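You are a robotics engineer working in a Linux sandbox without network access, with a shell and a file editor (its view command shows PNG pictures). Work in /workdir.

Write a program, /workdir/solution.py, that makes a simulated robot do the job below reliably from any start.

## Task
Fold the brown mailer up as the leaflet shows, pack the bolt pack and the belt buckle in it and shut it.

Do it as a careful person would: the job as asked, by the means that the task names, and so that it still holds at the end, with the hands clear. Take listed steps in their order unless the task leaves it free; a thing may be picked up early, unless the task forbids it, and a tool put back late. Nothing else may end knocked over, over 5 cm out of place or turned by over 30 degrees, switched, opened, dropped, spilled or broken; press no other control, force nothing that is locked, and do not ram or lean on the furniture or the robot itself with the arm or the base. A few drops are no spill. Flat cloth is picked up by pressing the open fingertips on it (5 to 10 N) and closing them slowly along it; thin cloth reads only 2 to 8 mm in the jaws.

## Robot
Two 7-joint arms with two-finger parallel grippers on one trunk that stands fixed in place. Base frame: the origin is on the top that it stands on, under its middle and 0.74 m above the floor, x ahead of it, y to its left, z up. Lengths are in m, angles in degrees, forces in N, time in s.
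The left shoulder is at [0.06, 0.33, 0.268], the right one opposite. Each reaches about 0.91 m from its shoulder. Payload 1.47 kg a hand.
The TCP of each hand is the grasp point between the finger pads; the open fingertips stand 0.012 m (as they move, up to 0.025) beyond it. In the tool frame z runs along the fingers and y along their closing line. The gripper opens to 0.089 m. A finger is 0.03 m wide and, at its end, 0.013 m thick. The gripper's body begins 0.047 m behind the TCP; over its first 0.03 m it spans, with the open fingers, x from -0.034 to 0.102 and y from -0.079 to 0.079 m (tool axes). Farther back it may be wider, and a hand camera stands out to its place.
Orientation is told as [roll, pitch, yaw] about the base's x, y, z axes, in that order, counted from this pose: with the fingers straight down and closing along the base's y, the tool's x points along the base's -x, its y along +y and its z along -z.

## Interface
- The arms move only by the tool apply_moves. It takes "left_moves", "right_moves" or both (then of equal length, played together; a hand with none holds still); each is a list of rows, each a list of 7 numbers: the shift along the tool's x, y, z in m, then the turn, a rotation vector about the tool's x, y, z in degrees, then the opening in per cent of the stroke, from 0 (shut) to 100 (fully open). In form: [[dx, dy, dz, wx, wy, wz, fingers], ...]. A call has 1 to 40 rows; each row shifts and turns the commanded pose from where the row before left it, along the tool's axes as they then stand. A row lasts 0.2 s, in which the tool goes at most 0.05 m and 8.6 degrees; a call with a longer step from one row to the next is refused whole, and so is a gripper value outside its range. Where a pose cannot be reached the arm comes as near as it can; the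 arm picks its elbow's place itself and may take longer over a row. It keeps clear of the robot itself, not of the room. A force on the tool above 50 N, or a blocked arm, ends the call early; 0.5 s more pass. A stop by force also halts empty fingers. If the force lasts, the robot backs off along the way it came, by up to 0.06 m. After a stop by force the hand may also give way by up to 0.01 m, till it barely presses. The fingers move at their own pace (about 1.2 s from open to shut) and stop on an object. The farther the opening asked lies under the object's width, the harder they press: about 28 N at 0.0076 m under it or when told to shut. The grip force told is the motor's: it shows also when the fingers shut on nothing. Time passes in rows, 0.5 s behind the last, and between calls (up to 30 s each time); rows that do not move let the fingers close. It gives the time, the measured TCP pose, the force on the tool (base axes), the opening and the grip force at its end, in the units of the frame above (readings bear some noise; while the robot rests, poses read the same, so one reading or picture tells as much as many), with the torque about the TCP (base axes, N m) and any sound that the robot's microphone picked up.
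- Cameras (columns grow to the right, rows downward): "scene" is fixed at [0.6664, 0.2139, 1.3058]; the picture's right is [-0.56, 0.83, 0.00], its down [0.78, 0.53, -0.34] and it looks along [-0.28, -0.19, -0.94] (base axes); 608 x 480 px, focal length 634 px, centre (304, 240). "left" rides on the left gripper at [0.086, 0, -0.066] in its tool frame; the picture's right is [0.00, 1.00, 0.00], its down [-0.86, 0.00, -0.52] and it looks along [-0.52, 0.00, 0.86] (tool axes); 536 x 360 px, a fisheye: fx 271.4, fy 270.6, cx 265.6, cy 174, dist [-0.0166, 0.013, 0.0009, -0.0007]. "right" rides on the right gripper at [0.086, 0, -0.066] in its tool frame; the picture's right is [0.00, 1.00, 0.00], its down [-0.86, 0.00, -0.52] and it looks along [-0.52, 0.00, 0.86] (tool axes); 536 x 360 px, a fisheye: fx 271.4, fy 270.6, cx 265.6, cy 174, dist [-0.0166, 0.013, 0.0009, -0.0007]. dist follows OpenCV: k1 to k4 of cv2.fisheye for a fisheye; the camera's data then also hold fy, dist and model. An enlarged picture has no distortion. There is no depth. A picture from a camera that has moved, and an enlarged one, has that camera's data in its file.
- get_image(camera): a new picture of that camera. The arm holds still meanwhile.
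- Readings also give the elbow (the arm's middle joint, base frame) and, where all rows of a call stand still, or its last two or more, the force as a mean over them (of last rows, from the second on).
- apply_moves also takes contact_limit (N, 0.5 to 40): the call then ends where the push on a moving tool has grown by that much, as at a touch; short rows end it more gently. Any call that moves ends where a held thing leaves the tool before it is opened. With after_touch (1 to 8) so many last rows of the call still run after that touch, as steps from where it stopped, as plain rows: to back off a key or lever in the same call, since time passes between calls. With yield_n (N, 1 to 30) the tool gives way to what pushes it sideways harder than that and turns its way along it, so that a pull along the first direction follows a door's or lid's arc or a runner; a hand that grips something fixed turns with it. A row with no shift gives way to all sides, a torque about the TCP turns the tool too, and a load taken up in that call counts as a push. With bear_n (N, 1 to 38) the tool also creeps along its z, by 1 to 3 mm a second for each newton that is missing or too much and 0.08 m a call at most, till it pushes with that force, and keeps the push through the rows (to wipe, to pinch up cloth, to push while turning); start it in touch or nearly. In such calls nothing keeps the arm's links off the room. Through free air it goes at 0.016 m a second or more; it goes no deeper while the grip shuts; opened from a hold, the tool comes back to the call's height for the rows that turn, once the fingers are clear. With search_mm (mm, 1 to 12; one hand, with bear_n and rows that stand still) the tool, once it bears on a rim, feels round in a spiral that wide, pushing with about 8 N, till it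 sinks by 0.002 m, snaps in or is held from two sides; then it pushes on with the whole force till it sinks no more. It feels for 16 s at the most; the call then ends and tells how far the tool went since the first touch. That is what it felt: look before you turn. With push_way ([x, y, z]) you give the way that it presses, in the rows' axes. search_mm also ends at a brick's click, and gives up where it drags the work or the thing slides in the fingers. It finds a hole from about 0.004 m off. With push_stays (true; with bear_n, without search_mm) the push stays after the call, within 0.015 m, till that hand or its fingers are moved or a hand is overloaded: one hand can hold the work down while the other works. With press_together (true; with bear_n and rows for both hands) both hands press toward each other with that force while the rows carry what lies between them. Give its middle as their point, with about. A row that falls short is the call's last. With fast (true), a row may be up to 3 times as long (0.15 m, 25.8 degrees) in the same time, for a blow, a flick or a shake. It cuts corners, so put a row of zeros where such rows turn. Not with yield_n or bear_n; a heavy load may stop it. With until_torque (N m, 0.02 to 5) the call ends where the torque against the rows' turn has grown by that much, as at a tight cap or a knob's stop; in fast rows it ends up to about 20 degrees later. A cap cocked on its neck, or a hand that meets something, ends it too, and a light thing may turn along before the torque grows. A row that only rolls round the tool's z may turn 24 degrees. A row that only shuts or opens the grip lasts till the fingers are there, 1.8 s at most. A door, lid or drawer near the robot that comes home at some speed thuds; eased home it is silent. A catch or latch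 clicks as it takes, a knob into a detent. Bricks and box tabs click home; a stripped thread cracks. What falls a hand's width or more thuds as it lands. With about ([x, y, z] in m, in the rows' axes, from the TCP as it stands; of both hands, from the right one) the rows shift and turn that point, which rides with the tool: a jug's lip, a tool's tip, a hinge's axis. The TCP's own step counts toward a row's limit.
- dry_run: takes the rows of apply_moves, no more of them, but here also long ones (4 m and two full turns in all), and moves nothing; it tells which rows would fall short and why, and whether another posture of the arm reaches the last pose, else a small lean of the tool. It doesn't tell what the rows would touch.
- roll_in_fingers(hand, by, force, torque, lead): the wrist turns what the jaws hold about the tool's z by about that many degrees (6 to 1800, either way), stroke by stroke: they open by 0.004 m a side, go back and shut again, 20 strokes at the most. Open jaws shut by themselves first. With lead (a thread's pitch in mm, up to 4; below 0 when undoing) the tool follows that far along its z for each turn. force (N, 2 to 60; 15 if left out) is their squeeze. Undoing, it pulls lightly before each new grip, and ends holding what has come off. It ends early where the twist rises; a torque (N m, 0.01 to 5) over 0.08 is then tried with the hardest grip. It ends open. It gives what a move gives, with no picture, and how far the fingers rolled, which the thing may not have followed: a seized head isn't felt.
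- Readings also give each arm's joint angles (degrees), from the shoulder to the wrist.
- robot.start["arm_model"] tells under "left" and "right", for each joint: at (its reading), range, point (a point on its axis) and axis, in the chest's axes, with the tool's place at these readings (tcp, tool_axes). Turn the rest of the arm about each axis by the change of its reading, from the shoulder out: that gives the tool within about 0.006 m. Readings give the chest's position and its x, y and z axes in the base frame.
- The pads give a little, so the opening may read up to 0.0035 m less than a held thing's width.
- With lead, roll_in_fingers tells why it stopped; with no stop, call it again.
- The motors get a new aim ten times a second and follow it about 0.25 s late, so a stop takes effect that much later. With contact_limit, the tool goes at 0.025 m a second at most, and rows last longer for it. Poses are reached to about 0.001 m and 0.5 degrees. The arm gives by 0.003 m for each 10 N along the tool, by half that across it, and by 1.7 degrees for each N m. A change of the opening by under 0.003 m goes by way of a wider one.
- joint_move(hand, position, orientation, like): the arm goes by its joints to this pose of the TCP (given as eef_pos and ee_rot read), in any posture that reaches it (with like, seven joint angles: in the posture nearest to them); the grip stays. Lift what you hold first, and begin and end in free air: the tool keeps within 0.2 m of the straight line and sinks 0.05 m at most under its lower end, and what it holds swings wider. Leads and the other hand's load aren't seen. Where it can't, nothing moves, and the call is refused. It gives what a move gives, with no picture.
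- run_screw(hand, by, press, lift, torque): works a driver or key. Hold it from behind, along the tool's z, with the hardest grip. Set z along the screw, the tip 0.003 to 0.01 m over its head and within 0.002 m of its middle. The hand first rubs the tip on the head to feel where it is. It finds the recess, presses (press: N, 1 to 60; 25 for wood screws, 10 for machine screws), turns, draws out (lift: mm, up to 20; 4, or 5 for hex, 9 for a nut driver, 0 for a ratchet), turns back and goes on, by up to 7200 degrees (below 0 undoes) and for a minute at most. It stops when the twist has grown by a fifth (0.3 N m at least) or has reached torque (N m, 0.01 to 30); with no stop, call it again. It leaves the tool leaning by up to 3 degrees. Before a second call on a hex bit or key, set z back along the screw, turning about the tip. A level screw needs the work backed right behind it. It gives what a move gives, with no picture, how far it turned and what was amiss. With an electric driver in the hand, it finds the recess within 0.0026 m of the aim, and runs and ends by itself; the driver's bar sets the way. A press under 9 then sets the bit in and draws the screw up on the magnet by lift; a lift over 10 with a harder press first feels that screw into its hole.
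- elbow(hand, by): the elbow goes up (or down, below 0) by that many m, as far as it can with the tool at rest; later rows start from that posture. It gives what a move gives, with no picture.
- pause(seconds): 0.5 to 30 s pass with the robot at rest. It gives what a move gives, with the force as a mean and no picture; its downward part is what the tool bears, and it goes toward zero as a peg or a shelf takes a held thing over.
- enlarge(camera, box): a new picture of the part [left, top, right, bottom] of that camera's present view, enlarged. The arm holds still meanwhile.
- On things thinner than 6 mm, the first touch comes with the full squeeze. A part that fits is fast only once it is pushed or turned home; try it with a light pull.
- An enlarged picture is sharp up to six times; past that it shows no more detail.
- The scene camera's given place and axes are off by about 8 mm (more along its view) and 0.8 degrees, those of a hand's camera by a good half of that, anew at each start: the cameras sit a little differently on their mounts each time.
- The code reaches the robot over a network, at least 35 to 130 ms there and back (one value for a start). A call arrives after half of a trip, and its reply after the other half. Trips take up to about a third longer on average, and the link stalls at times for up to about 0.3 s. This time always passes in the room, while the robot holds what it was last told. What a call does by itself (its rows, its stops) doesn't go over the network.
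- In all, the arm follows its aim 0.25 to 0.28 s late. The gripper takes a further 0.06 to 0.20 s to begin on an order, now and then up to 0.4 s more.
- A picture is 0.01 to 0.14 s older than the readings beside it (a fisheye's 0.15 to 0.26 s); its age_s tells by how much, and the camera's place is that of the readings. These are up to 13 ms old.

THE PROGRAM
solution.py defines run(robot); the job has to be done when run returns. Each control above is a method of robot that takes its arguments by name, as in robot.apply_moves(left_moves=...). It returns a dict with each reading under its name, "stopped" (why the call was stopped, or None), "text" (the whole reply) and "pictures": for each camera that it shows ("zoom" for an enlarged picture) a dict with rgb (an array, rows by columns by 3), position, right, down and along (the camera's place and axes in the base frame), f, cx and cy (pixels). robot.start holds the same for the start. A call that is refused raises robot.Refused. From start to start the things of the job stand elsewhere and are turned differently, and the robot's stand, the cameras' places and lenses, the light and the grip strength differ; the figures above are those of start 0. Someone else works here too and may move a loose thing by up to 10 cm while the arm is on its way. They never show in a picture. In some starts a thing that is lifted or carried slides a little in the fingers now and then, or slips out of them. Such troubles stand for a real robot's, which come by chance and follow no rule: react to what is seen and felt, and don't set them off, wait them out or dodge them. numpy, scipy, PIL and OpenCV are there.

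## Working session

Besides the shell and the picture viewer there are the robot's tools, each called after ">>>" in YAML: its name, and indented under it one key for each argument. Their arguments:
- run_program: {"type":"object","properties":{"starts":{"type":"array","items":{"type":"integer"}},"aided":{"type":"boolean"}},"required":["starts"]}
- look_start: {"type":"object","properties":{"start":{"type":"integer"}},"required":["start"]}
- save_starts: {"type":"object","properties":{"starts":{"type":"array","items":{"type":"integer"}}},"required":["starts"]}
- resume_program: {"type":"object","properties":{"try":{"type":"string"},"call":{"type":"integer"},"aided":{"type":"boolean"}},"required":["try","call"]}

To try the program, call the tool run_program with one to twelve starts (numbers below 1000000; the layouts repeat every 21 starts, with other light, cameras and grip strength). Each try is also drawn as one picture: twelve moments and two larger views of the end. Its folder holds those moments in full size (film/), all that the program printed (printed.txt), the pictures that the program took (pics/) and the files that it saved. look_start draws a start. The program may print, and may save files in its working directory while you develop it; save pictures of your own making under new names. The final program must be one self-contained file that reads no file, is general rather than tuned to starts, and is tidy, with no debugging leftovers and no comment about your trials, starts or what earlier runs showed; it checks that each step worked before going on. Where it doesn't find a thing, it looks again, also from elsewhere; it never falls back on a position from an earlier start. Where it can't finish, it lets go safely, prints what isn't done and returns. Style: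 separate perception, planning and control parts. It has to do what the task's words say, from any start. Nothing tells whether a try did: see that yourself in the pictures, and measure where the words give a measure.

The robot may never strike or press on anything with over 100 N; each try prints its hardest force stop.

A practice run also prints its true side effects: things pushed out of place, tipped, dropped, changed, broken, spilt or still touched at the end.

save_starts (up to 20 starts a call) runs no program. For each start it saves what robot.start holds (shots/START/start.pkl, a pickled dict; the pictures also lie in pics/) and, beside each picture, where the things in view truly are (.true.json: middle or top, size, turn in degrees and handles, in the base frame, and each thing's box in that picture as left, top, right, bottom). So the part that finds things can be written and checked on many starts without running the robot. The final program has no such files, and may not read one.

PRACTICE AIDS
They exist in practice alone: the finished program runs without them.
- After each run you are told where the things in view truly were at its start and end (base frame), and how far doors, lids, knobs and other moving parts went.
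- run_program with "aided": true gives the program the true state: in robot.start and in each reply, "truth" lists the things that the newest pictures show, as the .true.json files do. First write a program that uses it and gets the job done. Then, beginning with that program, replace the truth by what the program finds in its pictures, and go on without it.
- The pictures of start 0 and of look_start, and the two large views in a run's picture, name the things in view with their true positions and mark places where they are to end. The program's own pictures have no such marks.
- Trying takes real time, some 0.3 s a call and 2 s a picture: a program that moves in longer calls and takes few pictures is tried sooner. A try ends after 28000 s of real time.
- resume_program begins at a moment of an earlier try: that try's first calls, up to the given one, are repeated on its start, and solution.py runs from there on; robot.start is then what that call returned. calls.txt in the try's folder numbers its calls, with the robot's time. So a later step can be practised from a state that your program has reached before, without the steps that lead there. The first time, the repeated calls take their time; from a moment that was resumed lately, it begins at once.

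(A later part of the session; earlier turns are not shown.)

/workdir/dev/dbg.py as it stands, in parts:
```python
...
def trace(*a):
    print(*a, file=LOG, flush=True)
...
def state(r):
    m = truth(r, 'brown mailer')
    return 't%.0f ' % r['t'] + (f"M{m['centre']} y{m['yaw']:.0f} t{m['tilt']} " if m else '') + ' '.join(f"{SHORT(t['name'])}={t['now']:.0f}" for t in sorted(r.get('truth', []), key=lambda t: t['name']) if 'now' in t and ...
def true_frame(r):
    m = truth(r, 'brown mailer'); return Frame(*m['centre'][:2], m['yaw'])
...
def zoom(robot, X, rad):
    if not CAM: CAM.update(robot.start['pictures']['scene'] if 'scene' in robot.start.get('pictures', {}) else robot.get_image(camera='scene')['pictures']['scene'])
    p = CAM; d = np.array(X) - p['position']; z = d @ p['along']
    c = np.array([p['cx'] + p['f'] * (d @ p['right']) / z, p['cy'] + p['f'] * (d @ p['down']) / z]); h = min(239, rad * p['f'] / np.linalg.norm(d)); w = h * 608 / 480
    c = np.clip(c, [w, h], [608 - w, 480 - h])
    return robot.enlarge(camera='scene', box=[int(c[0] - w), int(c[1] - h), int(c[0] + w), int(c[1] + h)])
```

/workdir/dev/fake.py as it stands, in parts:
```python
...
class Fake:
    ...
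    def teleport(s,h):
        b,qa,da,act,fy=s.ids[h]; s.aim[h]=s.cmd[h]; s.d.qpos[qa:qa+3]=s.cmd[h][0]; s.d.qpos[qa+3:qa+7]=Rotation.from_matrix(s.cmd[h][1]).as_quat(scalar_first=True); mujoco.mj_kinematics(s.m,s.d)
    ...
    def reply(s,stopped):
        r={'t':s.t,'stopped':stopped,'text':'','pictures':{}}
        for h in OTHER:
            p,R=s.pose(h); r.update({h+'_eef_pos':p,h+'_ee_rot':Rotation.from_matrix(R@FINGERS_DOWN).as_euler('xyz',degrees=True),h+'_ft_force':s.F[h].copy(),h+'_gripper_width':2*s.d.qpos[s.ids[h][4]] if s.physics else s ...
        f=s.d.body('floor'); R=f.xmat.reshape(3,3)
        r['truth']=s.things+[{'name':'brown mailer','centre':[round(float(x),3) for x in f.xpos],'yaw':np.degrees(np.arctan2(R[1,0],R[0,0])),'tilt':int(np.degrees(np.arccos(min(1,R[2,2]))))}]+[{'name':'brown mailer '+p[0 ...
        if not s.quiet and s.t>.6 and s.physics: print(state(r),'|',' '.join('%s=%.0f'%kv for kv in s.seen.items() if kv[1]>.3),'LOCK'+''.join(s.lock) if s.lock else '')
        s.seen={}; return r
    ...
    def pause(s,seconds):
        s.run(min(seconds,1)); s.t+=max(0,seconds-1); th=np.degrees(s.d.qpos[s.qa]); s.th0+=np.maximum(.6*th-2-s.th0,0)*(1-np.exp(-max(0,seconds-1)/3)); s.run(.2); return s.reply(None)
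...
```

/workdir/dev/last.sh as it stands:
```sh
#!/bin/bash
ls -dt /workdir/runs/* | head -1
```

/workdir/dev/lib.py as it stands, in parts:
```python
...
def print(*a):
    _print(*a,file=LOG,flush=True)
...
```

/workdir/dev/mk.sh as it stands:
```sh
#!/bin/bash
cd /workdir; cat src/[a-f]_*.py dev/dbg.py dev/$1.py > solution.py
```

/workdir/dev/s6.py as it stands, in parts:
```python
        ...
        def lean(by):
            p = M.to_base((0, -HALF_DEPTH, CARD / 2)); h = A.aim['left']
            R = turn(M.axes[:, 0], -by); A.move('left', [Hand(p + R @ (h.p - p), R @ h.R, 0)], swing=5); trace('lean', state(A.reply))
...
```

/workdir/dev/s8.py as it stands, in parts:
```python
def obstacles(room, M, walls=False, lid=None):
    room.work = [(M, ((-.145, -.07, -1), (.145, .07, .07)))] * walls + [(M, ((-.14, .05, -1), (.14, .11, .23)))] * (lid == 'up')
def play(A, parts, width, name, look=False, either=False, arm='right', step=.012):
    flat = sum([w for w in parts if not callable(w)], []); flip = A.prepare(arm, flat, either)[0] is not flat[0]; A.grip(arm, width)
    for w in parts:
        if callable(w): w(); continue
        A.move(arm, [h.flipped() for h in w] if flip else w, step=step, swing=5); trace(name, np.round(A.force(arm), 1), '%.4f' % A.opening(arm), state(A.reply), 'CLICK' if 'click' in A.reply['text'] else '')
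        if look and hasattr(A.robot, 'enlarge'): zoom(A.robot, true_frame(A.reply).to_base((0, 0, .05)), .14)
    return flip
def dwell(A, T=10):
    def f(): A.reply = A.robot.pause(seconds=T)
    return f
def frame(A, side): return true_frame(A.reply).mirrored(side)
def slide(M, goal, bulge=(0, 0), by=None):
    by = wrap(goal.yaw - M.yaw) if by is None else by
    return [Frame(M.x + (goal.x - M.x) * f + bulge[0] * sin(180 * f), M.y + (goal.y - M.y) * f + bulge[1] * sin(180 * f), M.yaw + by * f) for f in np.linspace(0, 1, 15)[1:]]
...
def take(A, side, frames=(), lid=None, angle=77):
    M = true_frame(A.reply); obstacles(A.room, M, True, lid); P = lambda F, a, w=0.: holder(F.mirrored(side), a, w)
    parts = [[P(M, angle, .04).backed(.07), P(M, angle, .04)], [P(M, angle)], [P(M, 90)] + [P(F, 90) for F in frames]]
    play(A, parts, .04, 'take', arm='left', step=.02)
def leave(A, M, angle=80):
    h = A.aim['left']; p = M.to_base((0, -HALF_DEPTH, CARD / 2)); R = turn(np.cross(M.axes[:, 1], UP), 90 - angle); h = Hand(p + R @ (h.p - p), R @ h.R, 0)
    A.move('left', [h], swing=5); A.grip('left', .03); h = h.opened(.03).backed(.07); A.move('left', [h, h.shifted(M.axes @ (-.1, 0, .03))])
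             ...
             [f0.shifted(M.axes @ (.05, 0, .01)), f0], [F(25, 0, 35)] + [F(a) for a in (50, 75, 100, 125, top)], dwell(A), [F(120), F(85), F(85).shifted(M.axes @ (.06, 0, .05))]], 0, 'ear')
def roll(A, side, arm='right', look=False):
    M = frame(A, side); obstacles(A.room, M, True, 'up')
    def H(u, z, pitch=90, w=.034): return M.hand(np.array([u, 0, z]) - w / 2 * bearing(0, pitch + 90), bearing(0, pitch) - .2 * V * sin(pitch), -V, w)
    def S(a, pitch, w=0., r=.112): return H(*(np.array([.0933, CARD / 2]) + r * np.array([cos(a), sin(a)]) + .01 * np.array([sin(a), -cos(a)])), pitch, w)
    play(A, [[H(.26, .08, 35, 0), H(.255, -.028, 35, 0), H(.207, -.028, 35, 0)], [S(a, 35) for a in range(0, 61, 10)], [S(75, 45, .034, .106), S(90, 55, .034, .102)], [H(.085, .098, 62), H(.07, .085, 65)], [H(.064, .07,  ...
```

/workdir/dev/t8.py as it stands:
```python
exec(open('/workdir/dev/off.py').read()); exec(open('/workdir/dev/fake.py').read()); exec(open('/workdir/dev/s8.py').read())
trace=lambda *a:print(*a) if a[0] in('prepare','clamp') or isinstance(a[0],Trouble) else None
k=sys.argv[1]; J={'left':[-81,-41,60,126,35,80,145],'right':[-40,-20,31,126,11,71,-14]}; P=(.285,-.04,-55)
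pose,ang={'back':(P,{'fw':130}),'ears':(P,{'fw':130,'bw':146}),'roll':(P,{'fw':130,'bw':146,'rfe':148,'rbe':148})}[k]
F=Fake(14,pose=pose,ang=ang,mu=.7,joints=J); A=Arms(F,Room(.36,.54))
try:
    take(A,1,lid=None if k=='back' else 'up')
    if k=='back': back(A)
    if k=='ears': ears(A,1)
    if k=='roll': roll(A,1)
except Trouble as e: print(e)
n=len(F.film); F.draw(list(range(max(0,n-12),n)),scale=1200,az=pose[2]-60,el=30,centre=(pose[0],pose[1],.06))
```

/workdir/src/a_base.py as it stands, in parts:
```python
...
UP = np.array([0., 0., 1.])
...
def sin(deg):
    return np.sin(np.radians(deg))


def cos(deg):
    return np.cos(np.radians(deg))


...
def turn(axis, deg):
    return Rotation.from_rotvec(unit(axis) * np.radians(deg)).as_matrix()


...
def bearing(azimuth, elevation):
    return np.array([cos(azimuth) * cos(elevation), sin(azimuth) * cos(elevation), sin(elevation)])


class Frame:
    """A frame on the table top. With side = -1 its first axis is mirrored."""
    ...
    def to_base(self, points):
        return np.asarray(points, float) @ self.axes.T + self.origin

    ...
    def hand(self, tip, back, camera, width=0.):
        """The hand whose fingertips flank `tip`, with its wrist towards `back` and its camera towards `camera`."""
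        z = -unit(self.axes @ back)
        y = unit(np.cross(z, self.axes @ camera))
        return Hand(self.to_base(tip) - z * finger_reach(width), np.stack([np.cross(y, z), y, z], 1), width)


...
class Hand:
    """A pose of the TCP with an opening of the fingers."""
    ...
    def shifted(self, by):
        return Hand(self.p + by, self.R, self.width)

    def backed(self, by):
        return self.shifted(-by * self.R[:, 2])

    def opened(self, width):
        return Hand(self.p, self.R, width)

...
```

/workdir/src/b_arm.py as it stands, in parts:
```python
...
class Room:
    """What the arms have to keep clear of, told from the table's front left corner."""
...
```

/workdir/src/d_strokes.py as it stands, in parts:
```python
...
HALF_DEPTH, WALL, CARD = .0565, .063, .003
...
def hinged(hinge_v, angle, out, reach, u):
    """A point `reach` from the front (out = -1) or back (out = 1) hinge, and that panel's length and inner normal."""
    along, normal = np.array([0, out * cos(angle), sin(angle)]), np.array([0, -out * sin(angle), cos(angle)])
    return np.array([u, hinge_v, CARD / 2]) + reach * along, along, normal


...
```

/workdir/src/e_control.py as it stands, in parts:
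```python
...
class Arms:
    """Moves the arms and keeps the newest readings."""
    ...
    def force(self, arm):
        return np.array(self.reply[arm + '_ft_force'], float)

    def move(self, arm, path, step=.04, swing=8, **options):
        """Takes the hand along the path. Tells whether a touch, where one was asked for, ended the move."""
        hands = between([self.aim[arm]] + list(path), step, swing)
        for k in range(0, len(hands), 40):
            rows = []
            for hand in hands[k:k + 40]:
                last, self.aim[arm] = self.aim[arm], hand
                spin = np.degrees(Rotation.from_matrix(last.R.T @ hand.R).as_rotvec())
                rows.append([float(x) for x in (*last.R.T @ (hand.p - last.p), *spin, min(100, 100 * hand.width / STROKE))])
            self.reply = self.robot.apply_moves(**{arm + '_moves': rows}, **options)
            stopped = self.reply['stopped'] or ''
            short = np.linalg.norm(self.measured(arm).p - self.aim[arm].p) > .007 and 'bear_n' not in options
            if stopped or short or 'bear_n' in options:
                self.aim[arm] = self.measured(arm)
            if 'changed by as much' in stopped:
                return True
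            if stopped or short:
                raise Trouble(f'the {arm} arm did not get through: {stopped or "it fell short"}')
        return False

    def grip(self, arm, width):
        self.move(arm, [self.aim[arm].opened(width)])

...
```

```bash
cd /workdir; python - <<'E'
s=open('dev/s8.py').read()
a=s.index('def leave'); b=s.index('def roll')
s=s[:a]+'''def lean(A, M, by):
    h = A.aim['left']; p = M.to_base((0, -HALF_DEPTH, CARD / 2)); n = np.cross(M.axes[:, 1], UP)
    A.move('left', [Hand(p + R @ (h.p - p), R @ h.R, 0) for R in (turn(n, a) for a in np.linspace(0, by, 7)[1:])], swing=5)
def lid_pinch(M, wall, lid, width=0.):
    knee = hinged(HALF_DEPTH, wall, 1, WALL, .108)[0]; along = hinged(0, lid, 1, 0, 0)[1]
    return M.hand(knee + .072 * along, U, along, width)
def back(A, top=150):
    M = frame(A, 1); obstacles(A.room, M, True); P = lambda a, w=0., l=None: lid_pinch(M, a, min(a, 100) if l is None else l, w)
    play(A, [[P(0, .03).backed(.05).shifted((0, 0, .12)), P(0, .03).backed(.05), P(0, .03)], [P(0)], [P(a) for a in range(10, 31, 10)], [P(a) for a in range(40, 71, 10)], lambda: lean(A, M, 28), [P(a) for a in range(80, 101, 10)], [P(110), P(120)], [P(130)], [P(140)], [P(top)], dwell(A),
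             [P(a, 0, l) for a, l in ((140, 100), (125, 92), (105, 80), (88, 66))], [P(88, .04, 66)], [P(88, .04, 66).backed(.06)], lambda: lean(A, M, -28)], .03, 'back')
def ear_paddle(M, out, angle, e=.038):
    el = np.interp(angle, (30, 110), (27, 36))
    d, n = np.array([cos(angle), -out * sin(angle), 0]), np.array([sin(angle), out * cos(angle), 0])
    reach = CARD / 2 + .015 * sin(el) * abs(n[0]) + .008 * abs(n[1])
    return M.hand(np.array([.09, out * HALF_DEPTH, .022]) + e * d + reach * n, bearing(0, el), UP)
def ears(A, side, top=150, look=False):
    M = frame(A, side); obstacles(A.room, M, True, 'up'); parts = []
    for out in (1, -1):
        E = lambda a: ear_paddle(M, out, a); first = E(0).shifted(M.axes @ (0, out * .015, 0)); last = E(90).shifted(M.axes @ (.075, 0, .01))
        parts += [[first.shifted(M.axes @ (.07, 0, .05))] * (out > 0) + [first.shifted(M.axes @ (.05, 0, 0)), first], [E(a) for a in (0, 20, 40)], [E(a) for a in (60, 80, 100, 120, 135, top)], dwell(A), [E(120), E(90), last]]
    play(A, parts, 0, 'ear', look=look)
'''+s[b:]
s=s.replace("- .2 * V * sin(pitch)","- np.interp(pitch, (45, 65), (0, .2)) * V").replace("[H(.26, .08, 35, 0), H(.255, -.028, 35, 0), H(.207, -.028, 35, 0)], [S(a, 35) for a in range(0, 61, 10)]","[H(.26, .08, 42, 0), H(.25, -.025, 42, 0), H(.207, -.025, 42, 0)], [S(a, 42) for a in range(0, 61, 10)]")
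open('dev/s8.py','w').write(s)
E
for k in back ears roll; do python dev/t8.py $k 2>&1 | cut -c1-220 | tail -n +6 | sed 's/l.pad[+-]1:fw=[0-9]* //g' | head -22; done
```

```text
prepare right [-24.  71.  43.  74.  35.  95. -35.] 0.040 1
t14 M[0.285, -0.04, 0.002] y-55 t0 fw=90 | 
t17 M[0.285, -0.04, 0.002] y-55 t0 fw=90 | 
t18 M[0.285, -0.04, 0.002] y-55 t0 fw=90 | r.pad+1:rlw=9 r.pad-1:rlw=9 
t20 M[0.282, -0.041, 0.01] y-55 t8 bw=6 fw=99 l=16 | r.pad+1:rlw=23 r.pad-1:rlw=34 r.f+1:rlw=10 r.f-1:rlw=1 
t22 M[0.284, -0.041, 0.002] y-55 t0 bw=66 fw=91 l=5 | r.pad+1:rlw=34 r.pad-1:rlw=23 r.f+1:rlw=3 r.f-1:rlw=12 
  !! kin left [ True] -0.006 [  7.  16.  74. 148. -78.  46. -94.]
  !! kin left [ True] -0.024 [ 15.  20.  70. 146. -78.  54. -93.]
t24 M[0.284, -0.041, 0.002] y-55 t0 bw=66 fw=63 l=4 | r.f+1:rlw=3 r.pad+1:rlw=34 r.f-1:rlw=5 r.pad-1:rlw=37 
t25 M[0.284, -0.04, 0.002] y-55 t0 bw=97 fw=62 l=4 | r.f+1:rlw=3 r.pad+1:rlw=47 r.f-1:rlw=14 r.pad-1:rlw=37 
t26 M[0.284, -0.04, 0.002] y-55 t0 bw=113 fw=62 l=-10 | r.pad+1:rlw=36 r.pad-1:rlw=26 r.f+1:rlw=3 r.f-1:rlw=4 
t27 M[0.284, -0.041, 0.002] y-55 t0 bw=120 fw=62 l=-14 | r.f+1:rlw=3 r.pad+1:rlw=26 r.pad-1:rlw=20 
t28 M[0.283, -0.041, 0.002] y-56 t0 bw=128 fw=62 l=-23 | r.f+1:rlw=3 r.pad+1:rlw=35 r.pad-1:rlw=27 
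t28 M[0.283, -0.041, 0.002] y-56 t0 bw=134 fw=62 lbe=-4 l=-27 rbe=-4 | r.f+1:rlw=5 r.pad+1:rlw=40 r.pad-1:rlw=28 
t38 M[0.283, -0.041, 0.002] y-56 t0 bw=132 fw=62 lbe=-3 l=-24 rbe=-3 | r.f+1:rlw=2 r.pad+1:rlw=31 r.pad-1:rlw=19 
t41 M[0.284, -0.042, 0.006] y-56 t2 bw=77 fw=64 low=2 l=-13 rlw=-1 | r.f+1:rlw=5 r.pad+1:rlw=52 r.f-1:rlw=2 r.pad-1:rlw=31 l.f+1:fw=7 
t42 M[0.285, -0.042, 0.004] y-56 t1 bw=73 fw=62 low=1 l=-1 | r.pad+1:rlw=19 r.pad-1:rlw=19 
t43 M[0.285, -0.042, 0.003] y-56 t1 bw=73 fw=62 low=1 l=-1 | l.f+1:fw=5 
  !! kin left [ True] -0.006 [  7.  16.  74. 148. -78.  46. -94.]
t45 M[0.285, -0.04, 0.004] y-55 t1 bw=74 fw=90 low=1 l=-1 | l.f+1:fw=1 
prepare right [ -35.   45.   39.  106.   25.   77. -135.] 0.011 1
t16 M[0.285, -0.04, 0.002] y-55 t0 bw=84 fw=90 | 
t18 M[0.285, -0.04, 0.002] y-55 t0 bw=84 fw=90 | 
t20 M[0.284, -0.042, 0.004] y-56 t1 bw=101 fw=91 rbe=21 row=-3 rwt=1 | l.f+1:fw=12 r.f-1:rbe=4 
t21 M[0.281, -0.041, 0.005] y-56 t2 bw=98 fw=93 low=1 rbe=41 riw=1 row=-5 rwt=2 | r.f-1:rbe=33 l.knuckle:l=2 r.pad+1:rbe=18 r.cam:rlw=1 
the right arm did not get through: force
prepare right [-47.  28.  41. 119.  18.  74. 130.] 0.025 1
t16 M[0.285, -0.04, 0.002] y-55 t0 bw=84 fw=90 rbe=87 rfe=87 | 
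t19 M[0.282, -0.037, 0.002] y-55 t0 bw=85 fw=90 rbe=87 rfe=87 row=1 | l.f-1:fw=2 r.f+1:riw=9 
t23 M[0.285, -0.04, 0.002] y-55 t0 bw=86 fw=90 rbe=87 rfe=87 riw=4 row=51 rwt=11 | l.f-1:fw=3 r.f+1:riw=16 
t24 M[0.284, -0.039, 0.002] y-55 t0 bw=85 fw=90 rbe=89 rfe=89 riw=3 row=84 rwt=10 | r.f+1:riw=2 l.f+1:fw=6 
t25 M[0.284, -0.039, 0.002] y-55 t0 bw=85 fw=90 rbe=90 rfe=90 riw=6 row=90 rwt=51 | r.f+1:riw=4 
t26 M[0.284, -0.04, 0.002] y-55 t0 bw=85 fw=90 rbe=90 rfe=90 riw=6 row=90 rwt=81 | r.f+1:riw=3 r.pad+1:riw=4 r.pad-1:row=1 
t27 M[0.284, -0.04, 0.002] y-55 t0 bw=85 fw=90 rbe=90 rfe=90 riw=8 row=90 rwt=102 | r.pad-1:row=2 r.pad+1:riw=5 
t28 M[0.284, -0.04, 0.002] y-55 t0 bw=86 fw=90 rbe=90 rfe=90 riw=29 row=90 rwt=103 | r.pad+1:riw=6 
t29 M[0.284, -0.04, 0.002] y-55 t0 bw=86 fw=90 rbe=90 rfe=90 riw=45 row=90 rwt=104 | r.pad+1:riw=4 
t30 M[0.284, -0.04, 0.002] y-55 t0 bw=86 fw=90 rbe=90 rfe=90 riw=57 row=90 rwt=103 | r.pad+1:riw=3 r.pad-1:row=7 
t30 M[0.284, -0.04, 0.002] y-55 t0 bw=86 fw=90 rbe=90 rfe=90 riw=67 row=90 rwt=103 | r.pad+1:riw=3 r.pad-1:row=6 
t31 M[0.284, -0.04, 0.002] y-55 t0 bw=85 fw=90 rbe=90 rfe=90 riw=75 row=90 rwt=100 | r.pad+1:riw=17 r.pad-1:row=5 
t32 M[0.284, -0.04, 0.002] y-55 t0 bw=85 fw=90 rbe=90 rfe=90 riw=90 row=90 rwt=90 | r.pad-1:row=27 r.pad+1:riw=19 r.f+1:riw=1 LOCKr
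t32 M[0.284, -0.04, 0.002] y-55 t0 bw=85 fw=90 rbe=90 rfe=90 riw=90 row=90 rwt=91 | r.pad-1:row=27 r.f+1:riw=1 r.pad+1:riw=15 LOCKr
t33 M[0.285, -0.039, 0.002] y-55 t0 bw=85 fw=90 rbe=90 rfe=90 riw=90 row=90 rwt=90 | r.pad-1:row=26 r.f+1:riw=1 r.pad+1:riw=14 LOCKr
t35 M[0.285, -0.04, 0.002] y-55 t0 bw=84 fw=90 rbe=90 rfe=90 riw=90 row=90 rwt=90 | l.f+1:fw=1 l.f-1:fw=13 LOCKr
```

```bash
cd /workdir; cp dev/s8.py dev/e9.py; cat >> dev/e9.py <<'E'
def run(robot, corner=(.36, .54)):
    A = Arms(robot, Room(*corner)); A.aim['right'].width = 0; A.move('right', [A.aim['right']]); trace(state(A.reply))
    M = Frame(.279, -.021, -55)
    def P(wall, lid, width=0.):
        knee = hinged(HALF_DEPTH, wall, 1, WALL, .108)[0]; along = hinged(0, lid, 1, 0, 0)[1]
        return M.hand(knee + .067 * along, U, along, width)
    def go(*L):
        A.move('right', [P(*x) for x in L], step=.01, swing=5); r = robot.get_image(camera='right'); trace(L[-1], np.round(A.force('right'), 1), A.reply['right_wrist_torque'], state(r), '|', state(A.reply))
    try:
        go((136, 120)); go((136, 105)); go((143, 105)); go((150, 105)); go((157, 105)); zoom(robot, (.28, -.02, .05), .15)
        A.reply = robot.pause(seconds=10); trace(state(A.reply))
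        go((140, 100), (125, 92), (105, 80), (88, 66)); A.grip('right', .04); A.move('right', [A.aim['right'].backed(.06)]); trace(state(A.reply))
        trace(state(zoom(robot, (.28, -.02, .08), .15)))
    except Trouble as e: trace(e)
E
dev/mk.sh e9
```

```text
(no output)
```

>>> resume_program:
  try: "019_start14"
  call: 63
  aided: true

```text
start 14: the program crashed; ended at 107 s after 3 calls; force stops 0; side effects: kit box right dust is still touched; picture: runs/028_start14/film.png
truly, at the start (base frame, m): brown mailer middle [0.216, 0.062, 0.002], turned 71.0 degrees; bolt pack middle [0.129, -0.211, 0.009], turned -74.0 degrees; brown mailer inside top [0.213, 0.063, 0.003], turned 71.0 degrees; belt buckle middle [0.263, 0.376, 0.011], turned 87.0 degrees; brown mailer front wall middle [0.299, 0.033, 0.002], turned to 0.0 degrees (shut 90.0, open 0.0); brown mailer left front ear middle [0.261, -0.075, 0.002], turned to -0.0 degrees (shut 90.0, open 0.0); brown mailer right front ear middle [0.336, 0.142, 0.002], turned to -0.0 degrees (shut 90.0, open 0.0); brown mailer left outer wall middle [0.175, -0.056, 0.002], turned to -0.0 degrees (shut 90.0, open 0.0); brown mailer left wall top middle [0.164, -0.089, 0.002], turned to 0.0 degrees (shut 90.0, open 0.0); brown mailer left inner wall middle [0.153, -0.122, 0.002], turned to 0.0 degrees (shut 90.0, open 0.0); brown mailer right outer wall middle [0.257, 0.18, 0.002], turned to -0.0 degrees (shut 90.0, open 0.0); brown mailer right inner wall middle [0.28, 0.245, 0.002], turned to 0.0 degrees (shut 90.0, open 0.0); brown mailer right wall top middle [0.269, 0.213, 0.002], turned to 0.0 degrees (shut 90.0, open 0.0); brown mailer back wall middle [0.133, 0.091, 0.002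], turned to -0.0 degrees (shut 90.0, open 0.0); brown mailer left back ear middle [0.097, -0.018, 0.002], turned to 0.0 degrees (shut 90.0, open 0.0); brown mailer right back ear middle [0.172, 0.199, 0.002], turned to 0.0 degrees (shut 90.0, open 0.0)
truly, at the end (base frame, m): brown mailer middle [0.273, -0.016, 0.002], turned -54.0 degrees; bolt pack middle [0.129, -0.211, 0.009], turned -74.0 degrees; brown mailer inside top [0.277, -0.014, 0.003], turned -54.0 degrees; belt buckle middle [0.263, 0.376, 0.011], turned 87.0 degrees; brown mailer right lid wing middle [0.322, -0.111, 0.095], turned to 1.4 degrees (shut 90.0, open 0.0); brown mailer right front ear middle [0.284, -0.15, 0.029], turned to 0.1 degrees (shut 90.0, open 0.0); brown mailer right back ear middle [0.37, -0.088, 0.024], turned to -0.1 degrees (shut 90.0, open 0.0); brown mailer right outer wall middle [0.346, -0.118, 0.002], turned to 0.1 degrees (shut 90.0, open 0.0); brown mailer right wall top middle [0.367, -0.146, 0.002], turned to 0.0 degrees (shut 90.0, open 0.0); brown mailer right inner wall middle [0.387, -0.174, 0.002], turned to -0.0 degrees (shut 90.0, open 0.0); brown mailer left lid wing middle [0.199, 0.06, 0.095], turned to 0.1 degrees (shut 90.0, open 0.0); brown mailer lid middle [0.261, -0.025, 0.095], turned to -11.3 degrees (shut 90.0, open 0.0); brown mailer left front ear middle [0.15, 0.036, 0.029], turned to 0.0 degrees (shut 90.0, open 0.0); brown mailer tuck flap middle [0.226, -0.05, 0.165], turned to 0.0 degrees (shut 90.0, open 0.0); brown mailer left inner wall middle [0.16, 0.141, 0.002], turned to -0.0 degrees (shut 90.0, open 0.0); brown mailer front wall middle [0.217, -0.057, 0.03], turned to 64.6 degrees (shut 90.0, open 0.0)
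truly, parts that move: brown mailer front wall turns from 90 (shut) to 0 (open) degrees: 0 at the start, 0 to 130.7 on the way, 64.6 at the end; brown mailer left front ear turns from 90 (shut) to 0 (open) degrees: -0 at the start, -0 to -0 on the way, 0 at the end; brown mailer right front ear turns from 90 (shut) to 0 (open) degrees: -0 at the start, -0 to 0.1 on the way, 0.1 at the end; brown mailer left outer wall turns from 90 (shut) to 0 (open) degrees: -0 at the start, -0 to 0.2 on the way, 0.2 at the end; brown mailer left wall top turns from 90 (shut) to 0 (open) degrees: 0 at the start, 0 to 0 on the way, -0 at the end; brown mailer left inner wall turns from 90 (shut) to 0 (open) degrees: 0 at the start, 0 to 0 on the way, -0 at the end; brown mailer right outer wall turns from 90 (shut) to 0 (open) degrees: -0 at the start, -0 to 0.6 on the way, 0.1 at the end; brown mailer right inner wall turns from 90 (shut) to 0 (open) degrees: 0 at the start, 0 to 0 on the way, -0 at the end
Traceback (most recent call last):
  File "solution.py", line 506, in run
    go((136, 120)); go((136, 105)); go((143, 105)); go((150, 105)); go((157, 105)); zoom(robot, (.28, -.02, .05), .15)
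    ~~^^^^^^^^^^^^
  File "solution.py", line 504, in go
    A.move('right', [P(*x) for x in L], step=.01, swing=5); r = robot.get_image(camera='right'); trace(L[-1], np.round(A.force('right'), 1), A.reply['right_wrist_torque'], state(r), '|', state(A.reply))
                                                                                                                                                                            ~~~~~^^^
  File "solution.py", line 435, in state
    return 't%.0f ' % r['t'] + (f"M{m['centre']} y{m['yaw']:.0f} t{m['tilt']} " if m else '') + ' '.join(f"{SHORT(t['name'])}={t['now']:.0f}" for t in sorted(r.get('truth', []), key=lambda t: t['name']) if 'now' in t and abs(t['now']) > 0.9 and 'mailer' in t['name'])
                      ~^^^^^
KeyError: 't'
```

```bash
cd /workdir; d=$(dev/last.sh); cut -c1-250 $d/log.txt; ls $d/pics
```

```text
t106 M[0.274, -0.015, 0.002] y-55 t0 fw=65 l=3
085_right.json
085_right.png
```

```bash
cd /workdir; sed -i "s/'t%.0f ' % r\['t'\]/'t%.0f ' % r.get('t', 0)/" dev/dbg.py; dev/mk.sh e9
```

```text
(no output)
```

>>> resume_program:
  try: "019_start14"
  call: 63
  aided: true

```text
start 14: the program ran to its end; ended at 111 s after 10 calls; force stops 0; side effects: kit box right dust is still touched; picture: runs/029_start14/film.png
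truly, at the start (base frame, m): brown mailer middle [0.216, 0.062, 0.002], turned 71.0 degrees; bolt pack middle [0.129, -0.211, 0.009], turned -74.0 degrees; brown mailer inside top [0.213, 0.063, 0.003], turned 71.0 degrees; belt buckle middle [0.263, 0.376, 0.011], turned 87.0 degrees; brown mailer front wall middle [0.299, 0.033, 0.002], turned to 0.0 degrees (shut 90.0, open 0.0); brown mailer left front ear middle [0.261, -0.075, 0.002], turned to -0.0 degrees (shut 90.0, open 0.0); brown mailer right front ear middle [0.336, 0.142, 0.002], turned to -0.0 degrees (shut 90.0, open 0.0); brown mailer left outer wall middle [0.175, -0.056, 0.002], turned to -0.0 degrees (shut 90.0, open 0.0); brown mailer left wall top middle [0.164, -0.089, 0.002], turned to 0.0 degrees (shut 90.0, open 0.0); brown mailer left inner wall middle [0.153, -0.122, 0.002], turned to 0.0 degrees (shut 90.0, open 0.0); brown mailer right outer wall middle [0.257, 0.18, 0.002], turned to -0.0 degrees (shut 90.0, open 0.0); brown mailer right inner wall middle [0.28, 0.245, 0.002], turned to 0.0 degrees (shut 90.0, open 0.0); brown mailer right wall top middle [0.269, 0.213, 0.002], turned to 0.0 degrees (shut 90.0, open 0.0); brown mailer back wall middle [0.133, 0.091, 0.002], turned to -0.0 degrees (shut 90.0, open 0.0); brown mailer left back ear middle [0.097, -0.018, 0.002], turned to 0.0 degrees (shut 90.0, open 0.0); brown mailer right back ear middle [0.172, 0.199, 0.002], turned to 0.0 degrees (shut 90.0, open 0.0)
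truly, at the end (base frame, m): brown mailer middle [0.273, -0.017, 0.003], turned -54.0 degrees; bolt pack middle [0.129, -0.211, 0.009], turned -74.0 degrees; brown mailer inside top [0.276, -0.014, 0.004], turned -54.0 degrees; belt buckle middle [0.263, 0.376, 0.011], turned 87.0 degrees; brown mailer right lid wing middle [0.325, -0.111, 0.09], turned to 3.0 degrees (shut 90.0, open 0.0); brown mailer right front ear middle [0.285, -0.151, 0.028], turned to 0.1 degrees (shut 90.0, open 0.0); brown mailer right back ear middle [0.369, -0.088, 0.023], turned to -13.5 degrees (shut 90.0, open 0.0); brown mailer right outer wall middle [0.347, -0.118, 0.002], turned to 1.1 degrees (shut 90.0, open 0.0); brown mailer right wall top middle [0.367, -0.146, 0.002], turned to 0.0 degrees (shut 90.0, open 0.0); brown mailer right inner wall middle [0.388, -0.173, 0.002], turned to -0.0 degrees (shut 90.0, open 0.0); brown mailer left lid wing middle [0.202, 0.06, 0.094], turned to 0.1 degrees (shut 90.0, open 0.0); brown mailer lid middle [0.264, -0.025, 0.092], turned to -35.7 degrees (shut 90.0, open 0.0); brown mailer left front ear middle [0.149, 0.035, 0.032], turned to 0.0 degrees (shut 90.0, open 0.0); brown mailer tuck flap middle [0.243, -0.042, 0.17], turned to 0.0 degrees (shut 90.0, open 0.0); brown mailer left inner wall middle [0.158, 0.14, 0.005], turned to 0.1 degrees (shut 90.0, open 0.0); brown mailer left wall top middle [0.178, 0.112, 0.004], turned to 0.3 degrees (shut 90.0, open 0.0)
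truly, parts that move: brown mailer front wall turns from 90 (shut) to 0 (open) degrees: 0 at the start, 0 to 64.7 on the way, 64.6 at the end; brown mailer left front ear turns from 90 (shut) to 0 (open) degrees: -0 at the start, -0 to -0 on the way, 0 at the end; brown mailer right front ear turns from 90 (shut) to 0 (open) degrees: -0 at the start, -0 to 0.1 on the way, 0.1 at the end; brown mailer left outer wall turns from 90 (shut) to 0 (open) degrees: -0 at the start, -0 to -0 on the way, -0 at the end; brown mailer left wall top turns from 90 (shut) to 0 (open) degrees: 0 at the start, 0 to 0.3 on the way, 0.3 at the end; brown mailer left inner wall turns from 90 (shut) to 0 (open) degrees: 0 at the start, 0 to 0.1 on the way, 0.1 at the end; brown mailer right outer wall turns from 90 (shut) to 0 (open) degrees: -0 at the start, -0 to 1.1 on the way, 1.1 at the end; brown mailer right inner wall turns from 90 (shut) to 0 (open) degrees: 0 at the start, 0 to 0 on the way, -0 at the end
```

```bash
cd /workdir; d=$(dev/last.sh); cut -c1-250 $d/log.txt; ls $d/pics
```

```text
t106 M[0.274, -0.015, 0.002] y-55 t0 fw=65 l=3
(136, 120) [1.2 1.  6.2] [0.67, -0.08, 0.08] t0 M[0.273, -0.016, 0.002] y-54 t0 fw=65 l=-11 rlw=1 | t107 M[0.273, -0.016, 0.002] y-54 t0 fw=65 l=-11 rlw=1
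(136, 105) [-0.8 -1.9  9.7] [0.48, -0.09, 0.0] t0 M[0.273, -0.017, 0.002] y-54 t0 l=-26 rlw=1 | t108 M[0.273, -0.017, 0.002] y-54 t0 l=-26 rlw=1
(143, 105) [ 0.9  1.2 12.1] [0.76, -0.16, -0.06] t0 M[0.273, -0.017, 0.002] y-54 t0 l=-30 rbe=-2 rlw=2 | t109 M[0.273, -0.017, 0.002] y-54 t0 l=-30 rbe=-2 rlw=2
(150, 105) [ 2.  -1.3 18.7] [0.95, -0.22, -0.24] t0 M[0.273, -0.017, 0.002] y-54 t0 l=-33 rbe=-7 rlw=3 | t110 M[0.273, -0.017, 0.002] y-54 t0 l=-33 rbe=-6 rlw=3
the right arm did not get through: it fell short
085_right.json
085_right.png
088_right.json
088_right.png
090_right.json
090_right.png
092_right.json
092_right.png
```

```bash
cd /workdir
python - <<'E'
s=open('dev/s8.py').read()
a=s.index('def back'); b=s.index('def ears')
s=s[:a]+'''def back(A, top=150):
    M = frame(A, 1); obstacles(A.room, M, True); P = lambda a, w=0., l=None: lid_pinch(M, a, min(a, 75) if l is None else l, w)
    play(A, [[P(0, .03).backed(.05).shifted((0, 0, .12)), P(0, .03).backed(.05), P(0, .03)], [P(0)], [P(a) for a in range(10, 31, 10)], [P(a) for a in range(40, 71, 10)], lambda: lean(A, M, 10), [P(a) for a in range(80, 101, 10)], [P(110), P(120)], [P(130)], [P(140)], [P(top)], dwell(A),
             [P(a, 0, l) for a, l in ((140, 75), (125, 78), (105, 84), (88, 88))], [P(88, 0, 76)], [P(88, .04, 76)], [P(88, .04, 76).backed(.06)], lambda: lean(A, M, -10)], .03, 'back')
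def ear_paddle(M, out, angle, e=.038):
    el = np.interp(angle, (50, 110), (29, 36)); roll = np.interp(angle, (50, 100), (30, 0)) * (out > 0); az = np.interp(angle, (0, 50, 100), (0, -15, 0)) * (out > 0)
    d, n = np.array([cos(angle), -out * sin(angle), 0]), np.array([sin(angle), out * cos(angle), 0])
    R = Frame(0, 0, 0).hand((0, 0, 0), bearing(az, el), bearing(90, 90 - roll)).R
    reach = CARD / 2 + .015 * abs(n @ R[:, 0]) + .008 * abs(n @ R[:, 1])
    return M.hand(np.array([.09, out * HALF_DEPTH, .022]) + e * d + reach * n, bearing(az, el), bearing(90, 90 - roll))
'''+s[b:]
open('dev/s8.py','w').write(s)
E
for k in back ears; do python dev/t8.py $k 2>&1 | cut -c1-220 | tail -n +6 | sed 's/l.pad[+-]1:fw=[0-9]* //g; s/r.pad[+-]1:rlw=[0-9]* //g' | head -22; done
```

```text
prepare right [-24.  71.  43.  74.  35.  95. -35.] 0.040 1
t14 M[0.285, -0.04, 0.002] y-55 t0 fw=90 | 
t17 M[0.285, -0.04, 0.002] y-55 t0 fw=90 | 
t18 M[0.285, -0.04, 0.002] y-55 t0 fw=90 | 
t20 M[0.282, -0.041, 0.01] y-55 t8 bw=6 fw=99 l=16 | r.f+1:rlw=10 r.f-1:rlw=1 
t22 M[0.284, -0.041, 0.002] y-55 t0 bw=66 fw=91 l=5 | r.f+1:rlw=3 r.f-1:rlw=12 
t24 M[0.284, -0.041, 0.002] y-55 t0 bw=66 fw=81 l=4 | r.f+1:rlw=2 r.f-1:rlw=11 
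t25 M[0.282, -0.041, 0.002] y-56 t0 bw=90 fw=81 l=-10 | r.f+1:rlw=4 r.f-1:rlw=14 
t26 M[0.283, -0.041, 0.002] y-56 t0 bw=112 fw=80 l=-35 | r.f+1:rlw=5 r.f-1:rlw=1 
t26 M[0.283, -0.041, 0.002] y-56 t0 bw=122 fw=80 l=-46 | 
t27 M[0.283, -0.041, 0.002] y-56 t0 bw=132 fw=80 lbe=-3 l=-56 rbe=-3 rlw=-1 | r.f+1:rlw=2 
t28 M[0.283, -0.041, 0.002] y-56 t0 bw=138 fw=80 lbe=-8 l=-63 rbe=-8 | r.f+1:rlw=2 
t38 M[0.283, -0.041, 0.002] y-56 t0 bw=138 fw=80 lbe=-7 l=-62 rbe=-7 rlw=-1 | 
t40 M[0.285, -0.039, 0.004] y-55 t2 bw=88 fw=82 l=-2 | r.f+1:rlw=4 r.f-1:rlw=4 
t41 M[0.285, -0.04, 0.004] y-55 t1 bw=84 fw=82 l=-10 | 
t42 M[0.285, -0.04, 0.002] y-55 t0 bw=79 fw=80 l=-9 | 
t43 M[0.285, -0.04, 0.002] y-55 t0 bw=77 fw=80 l=-9 | l.f+1:fw=21 
t45 M[0.285, -0.04, 0.003] y-55 t0 bw=77 fw=90 l=-8 | 
prepare right [-42.  49.  48. 106.  17.  74. -96.] 0.016 1
t15 M[0.285, -0.04, 0.002] y-55 t0 bw=84 fw=90 | 
t17 M[0.285, -0.04, 0.002] y-55 t0 bw=84 fw=90 | 
t19 M[0.285, -0.041, 0.002] y-55 t0 bw=93 fw=90 rbe=35 | r.f-1:rbe=3 
t22 M[0.283, -0.032, 0.003] y-51 t1 bw=92 fw=91 low=1 l=5 rbe=128 rlw=94 | r.f-1:rbe=28 r.cam:rlw=9 r.pad+1:rbe=13 r.f+1:rbe=27 r.pad-1:rbe=12 
t33 M[0.283, -0.032, 0.003] y-51 t1 bw=92 fw=91 low=1 l=5 rbe=129 rlw=94 | r.knuckle:rfe=3 r.cam:rlw=7 r.f+1:rbe=2 
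t35 M[0.284, -0.039, 0.003] y-55 t0 bw=84 fw=90 rbe=75 rlw=54 | r.knuckle:rfe=3 r.cam:rlw=8 r.f+1:rbe=4 r.f-1:rbe=1 
t39 M[0.284, -0.038, 0.003] y-55 t0 bw=84 fw=90 rbe=75 rlw=54 | r.box:t=17 
t40 M[0.284, -0.038, 0.003] y-55 t0 bw=84 fw=90 rbe=75 rfe=32 rlw=54 | r.box:t=14 l.f-1:fw=6 r.f+1:rfe=2 
t43 M[0.284, -0.039, 0.002] y-55 t0 bw=85 fw=90 rbe=75 rfe=144 rlw=54 | l.f+1:fw=7 l.f-1:fw=5 r.f+1:rfe=4 r.f-1:rfe=3 r.pad+1:rfe=1 
t53 M[0.284, -0.039, 0.002] y-55 t0 bw=85 fw=90 rbe=75 rfe=144 rlw=54 | r.f-1:rfe=1 
t56 M[0.284, -0.039, 0.003] y-55 t0 bw=84 fw=90 rbe=75 rfe=84 rlw=54 | r.f-1:rfe=2 l.f+1:fw=27 l.f-1:fw=3 
```

```bash
cd /workdir; cat > dev/t9.py <<'E'
exec(open('/workdir/dev/off.py').read()); exec(open('/workdir/dev/fake.py').read()); exec(open('/workdir/dev/s8.py').read())
J={'left':[-81,-41,60,126,35,80,145],'right':[-40,-20,31,126,11,71,-14]}; P=(.285,-.04,-55)
def fastprep(s,arm,path,either_way=True):
    s.robot.cmd[arm]=(path[0].p,path[0].R); s.robot.teleport(arm); s.aim[arm]=path[0].opened(s.aim[arm].width); return path
Arms.prepare=fastprep
_s=solve; solve=lambda h,hand,q,n:(np.atleast_2d(q),[True]); Room.gap=lambda *a,**k:[1]
for spec in sys.argv[1:]:
    bw,be,fe,mu=map(float,spec.split(',')); L=[]; trace=lambda *a:L.append(a)
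    F=Fake(14,pose=P,ang={'fw':130,'bw':bw/.6+2,'rfe':fe/.6+2,'rbe':be/.6+2},mu=mu,joints=J); F.quiet=True; A=Arms(F,Room(.36,.54))
    try: take(A,1,lid='up'); s0=state(A.reply); roll(A,1)
    except Trouble as e: print(e)
    print(spec,s0[-30:],'->',state(A.reply)[32:],F.lock,'maxF %.0f'%max(np.linalg.norm(a[1]) for a in L if a[0]=='roll'))
E
(python dev/t9.py 80,87,87,.6 75,87,87,.6 70,87,87,.6 62,87,87,.6 80,80,80,.6 80,73,73,.6 > /tmp/a.txt & python dev/t9.py 80,95,95,.6 80,101,101,.6 75,80,87,.6 75,95,87,.6 75,87,87,.35 80,73,73,.35 > /tmp/b.txt; wait); cat /tmp/a.txt /tmp/b.txt
```

```text
80,87,87,.6 5 t0 bw=77 fw=90 rbe=86 rfe=86 -> t0 bw=83 fw=90 rbe=90 rfe=90 riw=90 row=90 rwt=90 {'r'} maxF 18
75,87,87,.6 5 t0 bw=71 fw=90 rbe=86 rfe=86 ->  t0 bw=82 fw=90 rbe=90 rfe=90 riw=90 row=89 rwt=89 {'r'} maxF 27
the right arm did not get through: it fell short
70,87,87,.6 5 t0 bw=66 fw=90 rbe=86 rfe=86 ->  t0 bw=65 fw=90 rbe=89 rfe=90 riw=118 row=89 rwt=44 set() maxF 29
the right arm did not get through: it fell short
62,87,87,.6 5 t0 bw=57 fw=90 rbe=86 rfe=86 ->  t0 bw=62 fw=90 rbe=89 rfe=90 riw=118 row=89 rwt=44 set() maxF 31
80,80,80,.6 5 t0 bw=77 fw=90 rbe=79 rfe=79 -> t0 bw=83 fw=90 rbe=90 rfe=90 riw=90 row=90 rwt=90 {'r'} maxF 18
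the right arm did not get through: it fell short
80,73,73,.6 5 t0 bw=77 fw=90 rbe=72 rfe=72 -> t0 bw=79 fw=92 rbe=70 rfe=73 riw=1 rwt=27 set() maxF 18
80,95,95,.6 5 t0 bw=77 fw=90 rbe=94 rfe=94 -> t0 bw=83 fw=90 rbe=91 rfe=91 riw=90 row=90 rwt=90 {'r'} maxF 18
80,101,101,.6 t0 bw=77 fw=90 rbe=100 rfe=100 -> t0 bw=83 fw=90 rbe=91 rfe=91 riw=90 row=90 rwt=90 {'r'} maxF 18
75,80,87,.6 5 t0 bw=71 fw=90 rbe=79 rfe=86 -> t0 bw=82 fw=90 rbe=90 rfe=90 riw=90 row=89 rwt=89 {'r'} maxF 27
75,95,87,.6 5 t0 bw=71 fw=90 rbe=94 rfe=86 -> t0 bw=71 fw=90 rbe=93 rfe=87 riw=65 row=51 rwt=32 set() maxF 27
75,87,87,.35 5 t0 bw=71 fw=90 rbe=86 rfe=86 -> t0 bw=83 fw=90 rbe=90 rfe=90 riw=90 row=90 rwt=90 {'r'} maxF 21
the right arm did not get through: it fell short
80,73,73,.35 5 t0 bw=77 fw=90 rbe=72 rfe=72 ->  t0 bw=79 fw=92 rbe=70 rfe=73 rwt=27 set() maxF 16
```

```bash
cd /workdir
python - <<'E'
s=open('dev/s8.py').read()
s=s.replace("((140, 75), (125, 78), (105, 84), (88, 88))], [P(88, 0, 76)], [P(88, .04, 76)], [P(88, .04, 76).backed(.06)]","((140, 73), (125, 68), (105, 62), (88, 55))], [P(88, .04, 55)], [P(88, .04, 55).backed(.06)]")
s=s.replace("el = np.interp(angle, (50, 110), (29, 36)); roll = np.interp(angle, (50, 100), (30, 0)) * (out > 0)","el = np.interp(angle, (50, 110), (29, 36)) if out > 0 else 36; roll = np.interp(angle, (40, 80), (30, 0)) * (out > 0)")
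s=s.replace("def back(A, top=150)","def back(A, top=152)").replace("def ears(A, side, top=150","def ears(A, side, top=154")
s+='''def run(robot, corner=(.36, .54)):
    A = Arms(robot, Room(*corner))
    try:
        take(A, 1, slide(true_frame(A.reply), Frame(.285, -.04, -55), (.05, -.03)), angle=72); back(A); ears(A, 1, look=True); roll(A, 1, look=True)
    except Trouble as e: trace(e, state(A.reply), A.force('right'), A.force('left'))
'''
open('dev/s8.py','w').write(s)
s=open('src/e_control.py').read()
s=s.replace("> .007 and","> .011 and")
open('src/e_control.py','w').write(s)
E
cat > dev/t10.py <<'E'
exec(open('/workdir/dev/off.py').read()); exec(open('/workdir/dev/fake.py').read()); exec(open('/workdir/dev/s8.py').read())
trace=lambda *a:print(*a) if a[0] in('prepare','clamp') or isinstance(a[0],Trouble) else None
J={'left':[-81,-41,60,126,35,80,145],'right':[-40,-20,31,126,11,71,-14]}
F=Fake(14,pose=(.264,.062,71),ang={'fw':110},mu=.7,joints=J); run(F)
E
python dev/t10.py 2>&1 | cut -c1-220 | sed 's/l.pad[+-]1:fw=[0-9]* //g; s/r.pad[+-]1:rlw=[0-9]* //g' | awk 'NR<9 || NR>17' | head -36; sed -n '34,41p' runs/019_start14/calls.txt
```

```text
prepare left [ 11.  47.  63.  95. -39.  94. -28.] 0.040 1
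t5 M[0.264, 0.062, 0.002] y71 t0 fw=64 |  
t7 M[0.264, 0.062, 0.002] y71 t0 fw=64 |  
t7 M[0.264, 0.062, 0.002] y71 t0 fw=72 | 
t14 M[0.285, -0.04, 0.002] y-55 t0 fw=90 | 
prepare right [-24.  71.  43.  74.  35.  95. -36.] 0.040 1
t18 M[0.285, -0.04, 0.002] y-55 t0 fw=90 | 
t21 M[0.285, -0.04, 0.002] y-55 t0 fw=90 | 
t42 M[0.282, -0.043, 0.002] y-57 t0 bw=132 fw=80 lbe=-3 l=-56 rbe=-3 rlw=-2 | 
t45 M[0.285, -0.041, 0.008] y-56 t4 bw=75 fw=84 l=-25 | r.f-1:rlw=19 l.f+1:fw=6 
t45 M[0.285, -0.04, 0.003] y-55 t0 bw=74 fw=80 low=1 l=-24 | 
t47 M[0.285, -0.04, 0.003] y-55 t0 bw=73 fw=80 low=1 l=-20 | 
t49 M[0.285, -0.04, 0.003] y-55 t0 bw=73 fw=90 l=-17 | 
prepare right [-44.  51.  51. 106.  14.  73. -94.] 0.028 1
t50 M[0.285, -0.04, 0.003] y-55 t0 bw=73 fw=90 l=-16 | 
t53 M[0.285, -0.04, 0.003] y-55 t0 bw=73 fw=90 l=-12 | l.f+1:fw=21 
t55 M[0.284, -0.04, 0.002] y-55 t0 bw=84 fw=90 l=-11 rbe=36 | r.f-1:rbe=2 
t58 M[0.285, -0.039, 0.002] y-55 t0 bw=72 fw=90 l=-9 rbe=140 | r.f-1:rbe=3 r.f+1:rbe=3 r.pad-1:rbe=1 
t68 M[0.285, -0.039, 0.002] y-55 t0 bw=70 fw=90 l=-7 rbe=139 | r.f+1:rbe=1 
t71 M[0.285, -0.04, 0.002] y-55 t0 bw=74 fw=90 l=-7 rbe=81 | r.f+1:rbe=2 r.f-1:rbe=0 
t74 M[0.285, -0.04, 0.002] y-55 t0 bw=74 fw=90 l=-6 rbe=81 | 
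t76 M[0.285, -0.039, 0.002] y-55 t0 bw=74 fw=90 l=-6 rbe=81 rfe=33 | r.f+1:rfe=2 
t79 M[0.284, -0.04, 0.002] y-55 t0 bw=74 fw=90 l=-6 rbe=81 rfe=149 | r.f+1:rfe=3 r.pad+1:rfe=0 r.f-1:rfe=4 
t89 M[0.284, -0.04, 0.002] y-55 t0 bw=74 fw=90 l=-6 rbe=81 rfe=149 | r.f-1:rfe=1 
t91 M[0.285, -0.04, 0.002] y-55 t0 bw=74 fw=90 l=-6 rbe=81 rfe=87 | r.f-1:rfe=2 
prepare right [-47.  28.  41. 119.  18.  74. 130.] 0.025 2
t98 M[0.285, -0.04, 0.002] y-55 t0 bw=74 fw=90 l=-6 rbe=81 rfe=87 | 
t101 M[0.282, -0.036, 0.002] y-55 t0 bw=74 fw=90 l=-6 rbe=81 rfe=87 row=1 | r.f+1:riw=15 
t104 M[0.284, -0.039, 0.002] y-55 t0 bw=74 fw=90 l=-5 rbe=81 rfe=87 riw=4 row=51 rwt=10 | r.f+1:riw=15 
t106 M[0.284, -0.039, 0.002] y-55 t0 bw=73 fw=90 l=-5 rbe=87 rfe=89 riw=3 row=84 rwt=9 | r.f+1:riw=2 
t107 M[0.284, -0.039, 0.002] y-55 t0 bw=74 fw=90 l=-5 rbe=94 rfe=90 riw=6 row=90 rwt=51 | r.f+1:riw=5 
t108 M[0.284, -0.039, 0.002] y-55 t0 bw=75 fw=90 l=-5 rbe=96 rfe=90 riw=30 row=90 rwt=62 | r.f+1:riw=4 r.pad+1:riw=5 
t109 M[0.284, -0.039, 0.002] y-55 t0 bw=75 fw=90 l=-5 rbe=97 rfe=90 riw=55 row=90 rwt=63 | r.pad+1:riw=5 
t109 M[0.284, -0.039, 0.002] y-55 t0 bw=75 fw=90 l=-5 rbe=94 rfe=90 riw=79 row=90 rwt=59 | r.pad+1:riw=7 
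t110 M[0.284, -0.039, 0.002] y-55 t0 bw=76 fw=90 l=-5 rbe=89 rfe=90 riw=93 row=88 rwt=58 | r.pad+1:riw=6 
t111 M[0.284, -0.04, 0.002] y-55 t0 bw=76 fw=90 l=-5 rbe=89 rfe=90 riw=104 row=89 rwt=57 | r.pad+1:riw=5 r.pad-1:row=9 
34 49.0 s apply_moves
35 50.8 s apply_moves
36 52.0 s apply_moves
37 53.5 s joint_move
38 58.7 s joint_move
39 60.1 s apply_moves
40 61.9 s apply_moves
41 63.7 s apply_moves
```

```bash
cd /workdir; python - <<'E'
s=open('dev/s8.py').read()
s=s.replace("[P(140)], [P(top)], dwell(A),","[P(140)], [P(148)], [P(top)], dwell(A),").replace("def back(A, top=152)","def back(A, top=156)")
s=s.replace("if look and hasattr(A.robot, 'enlarge'): zoom(A.robot, true_frame(A.reply).to_base((0, 0, .05)), .14)","if look and hasattr(A.robot, 'enlarge'): trace('    zoom', state(zoom(A.robot, (.29, -.05, .05), .14)))")
open('dev/s8.py','w').write(s)
E
dev/mk.sh s8
```

```text
(no output)
```

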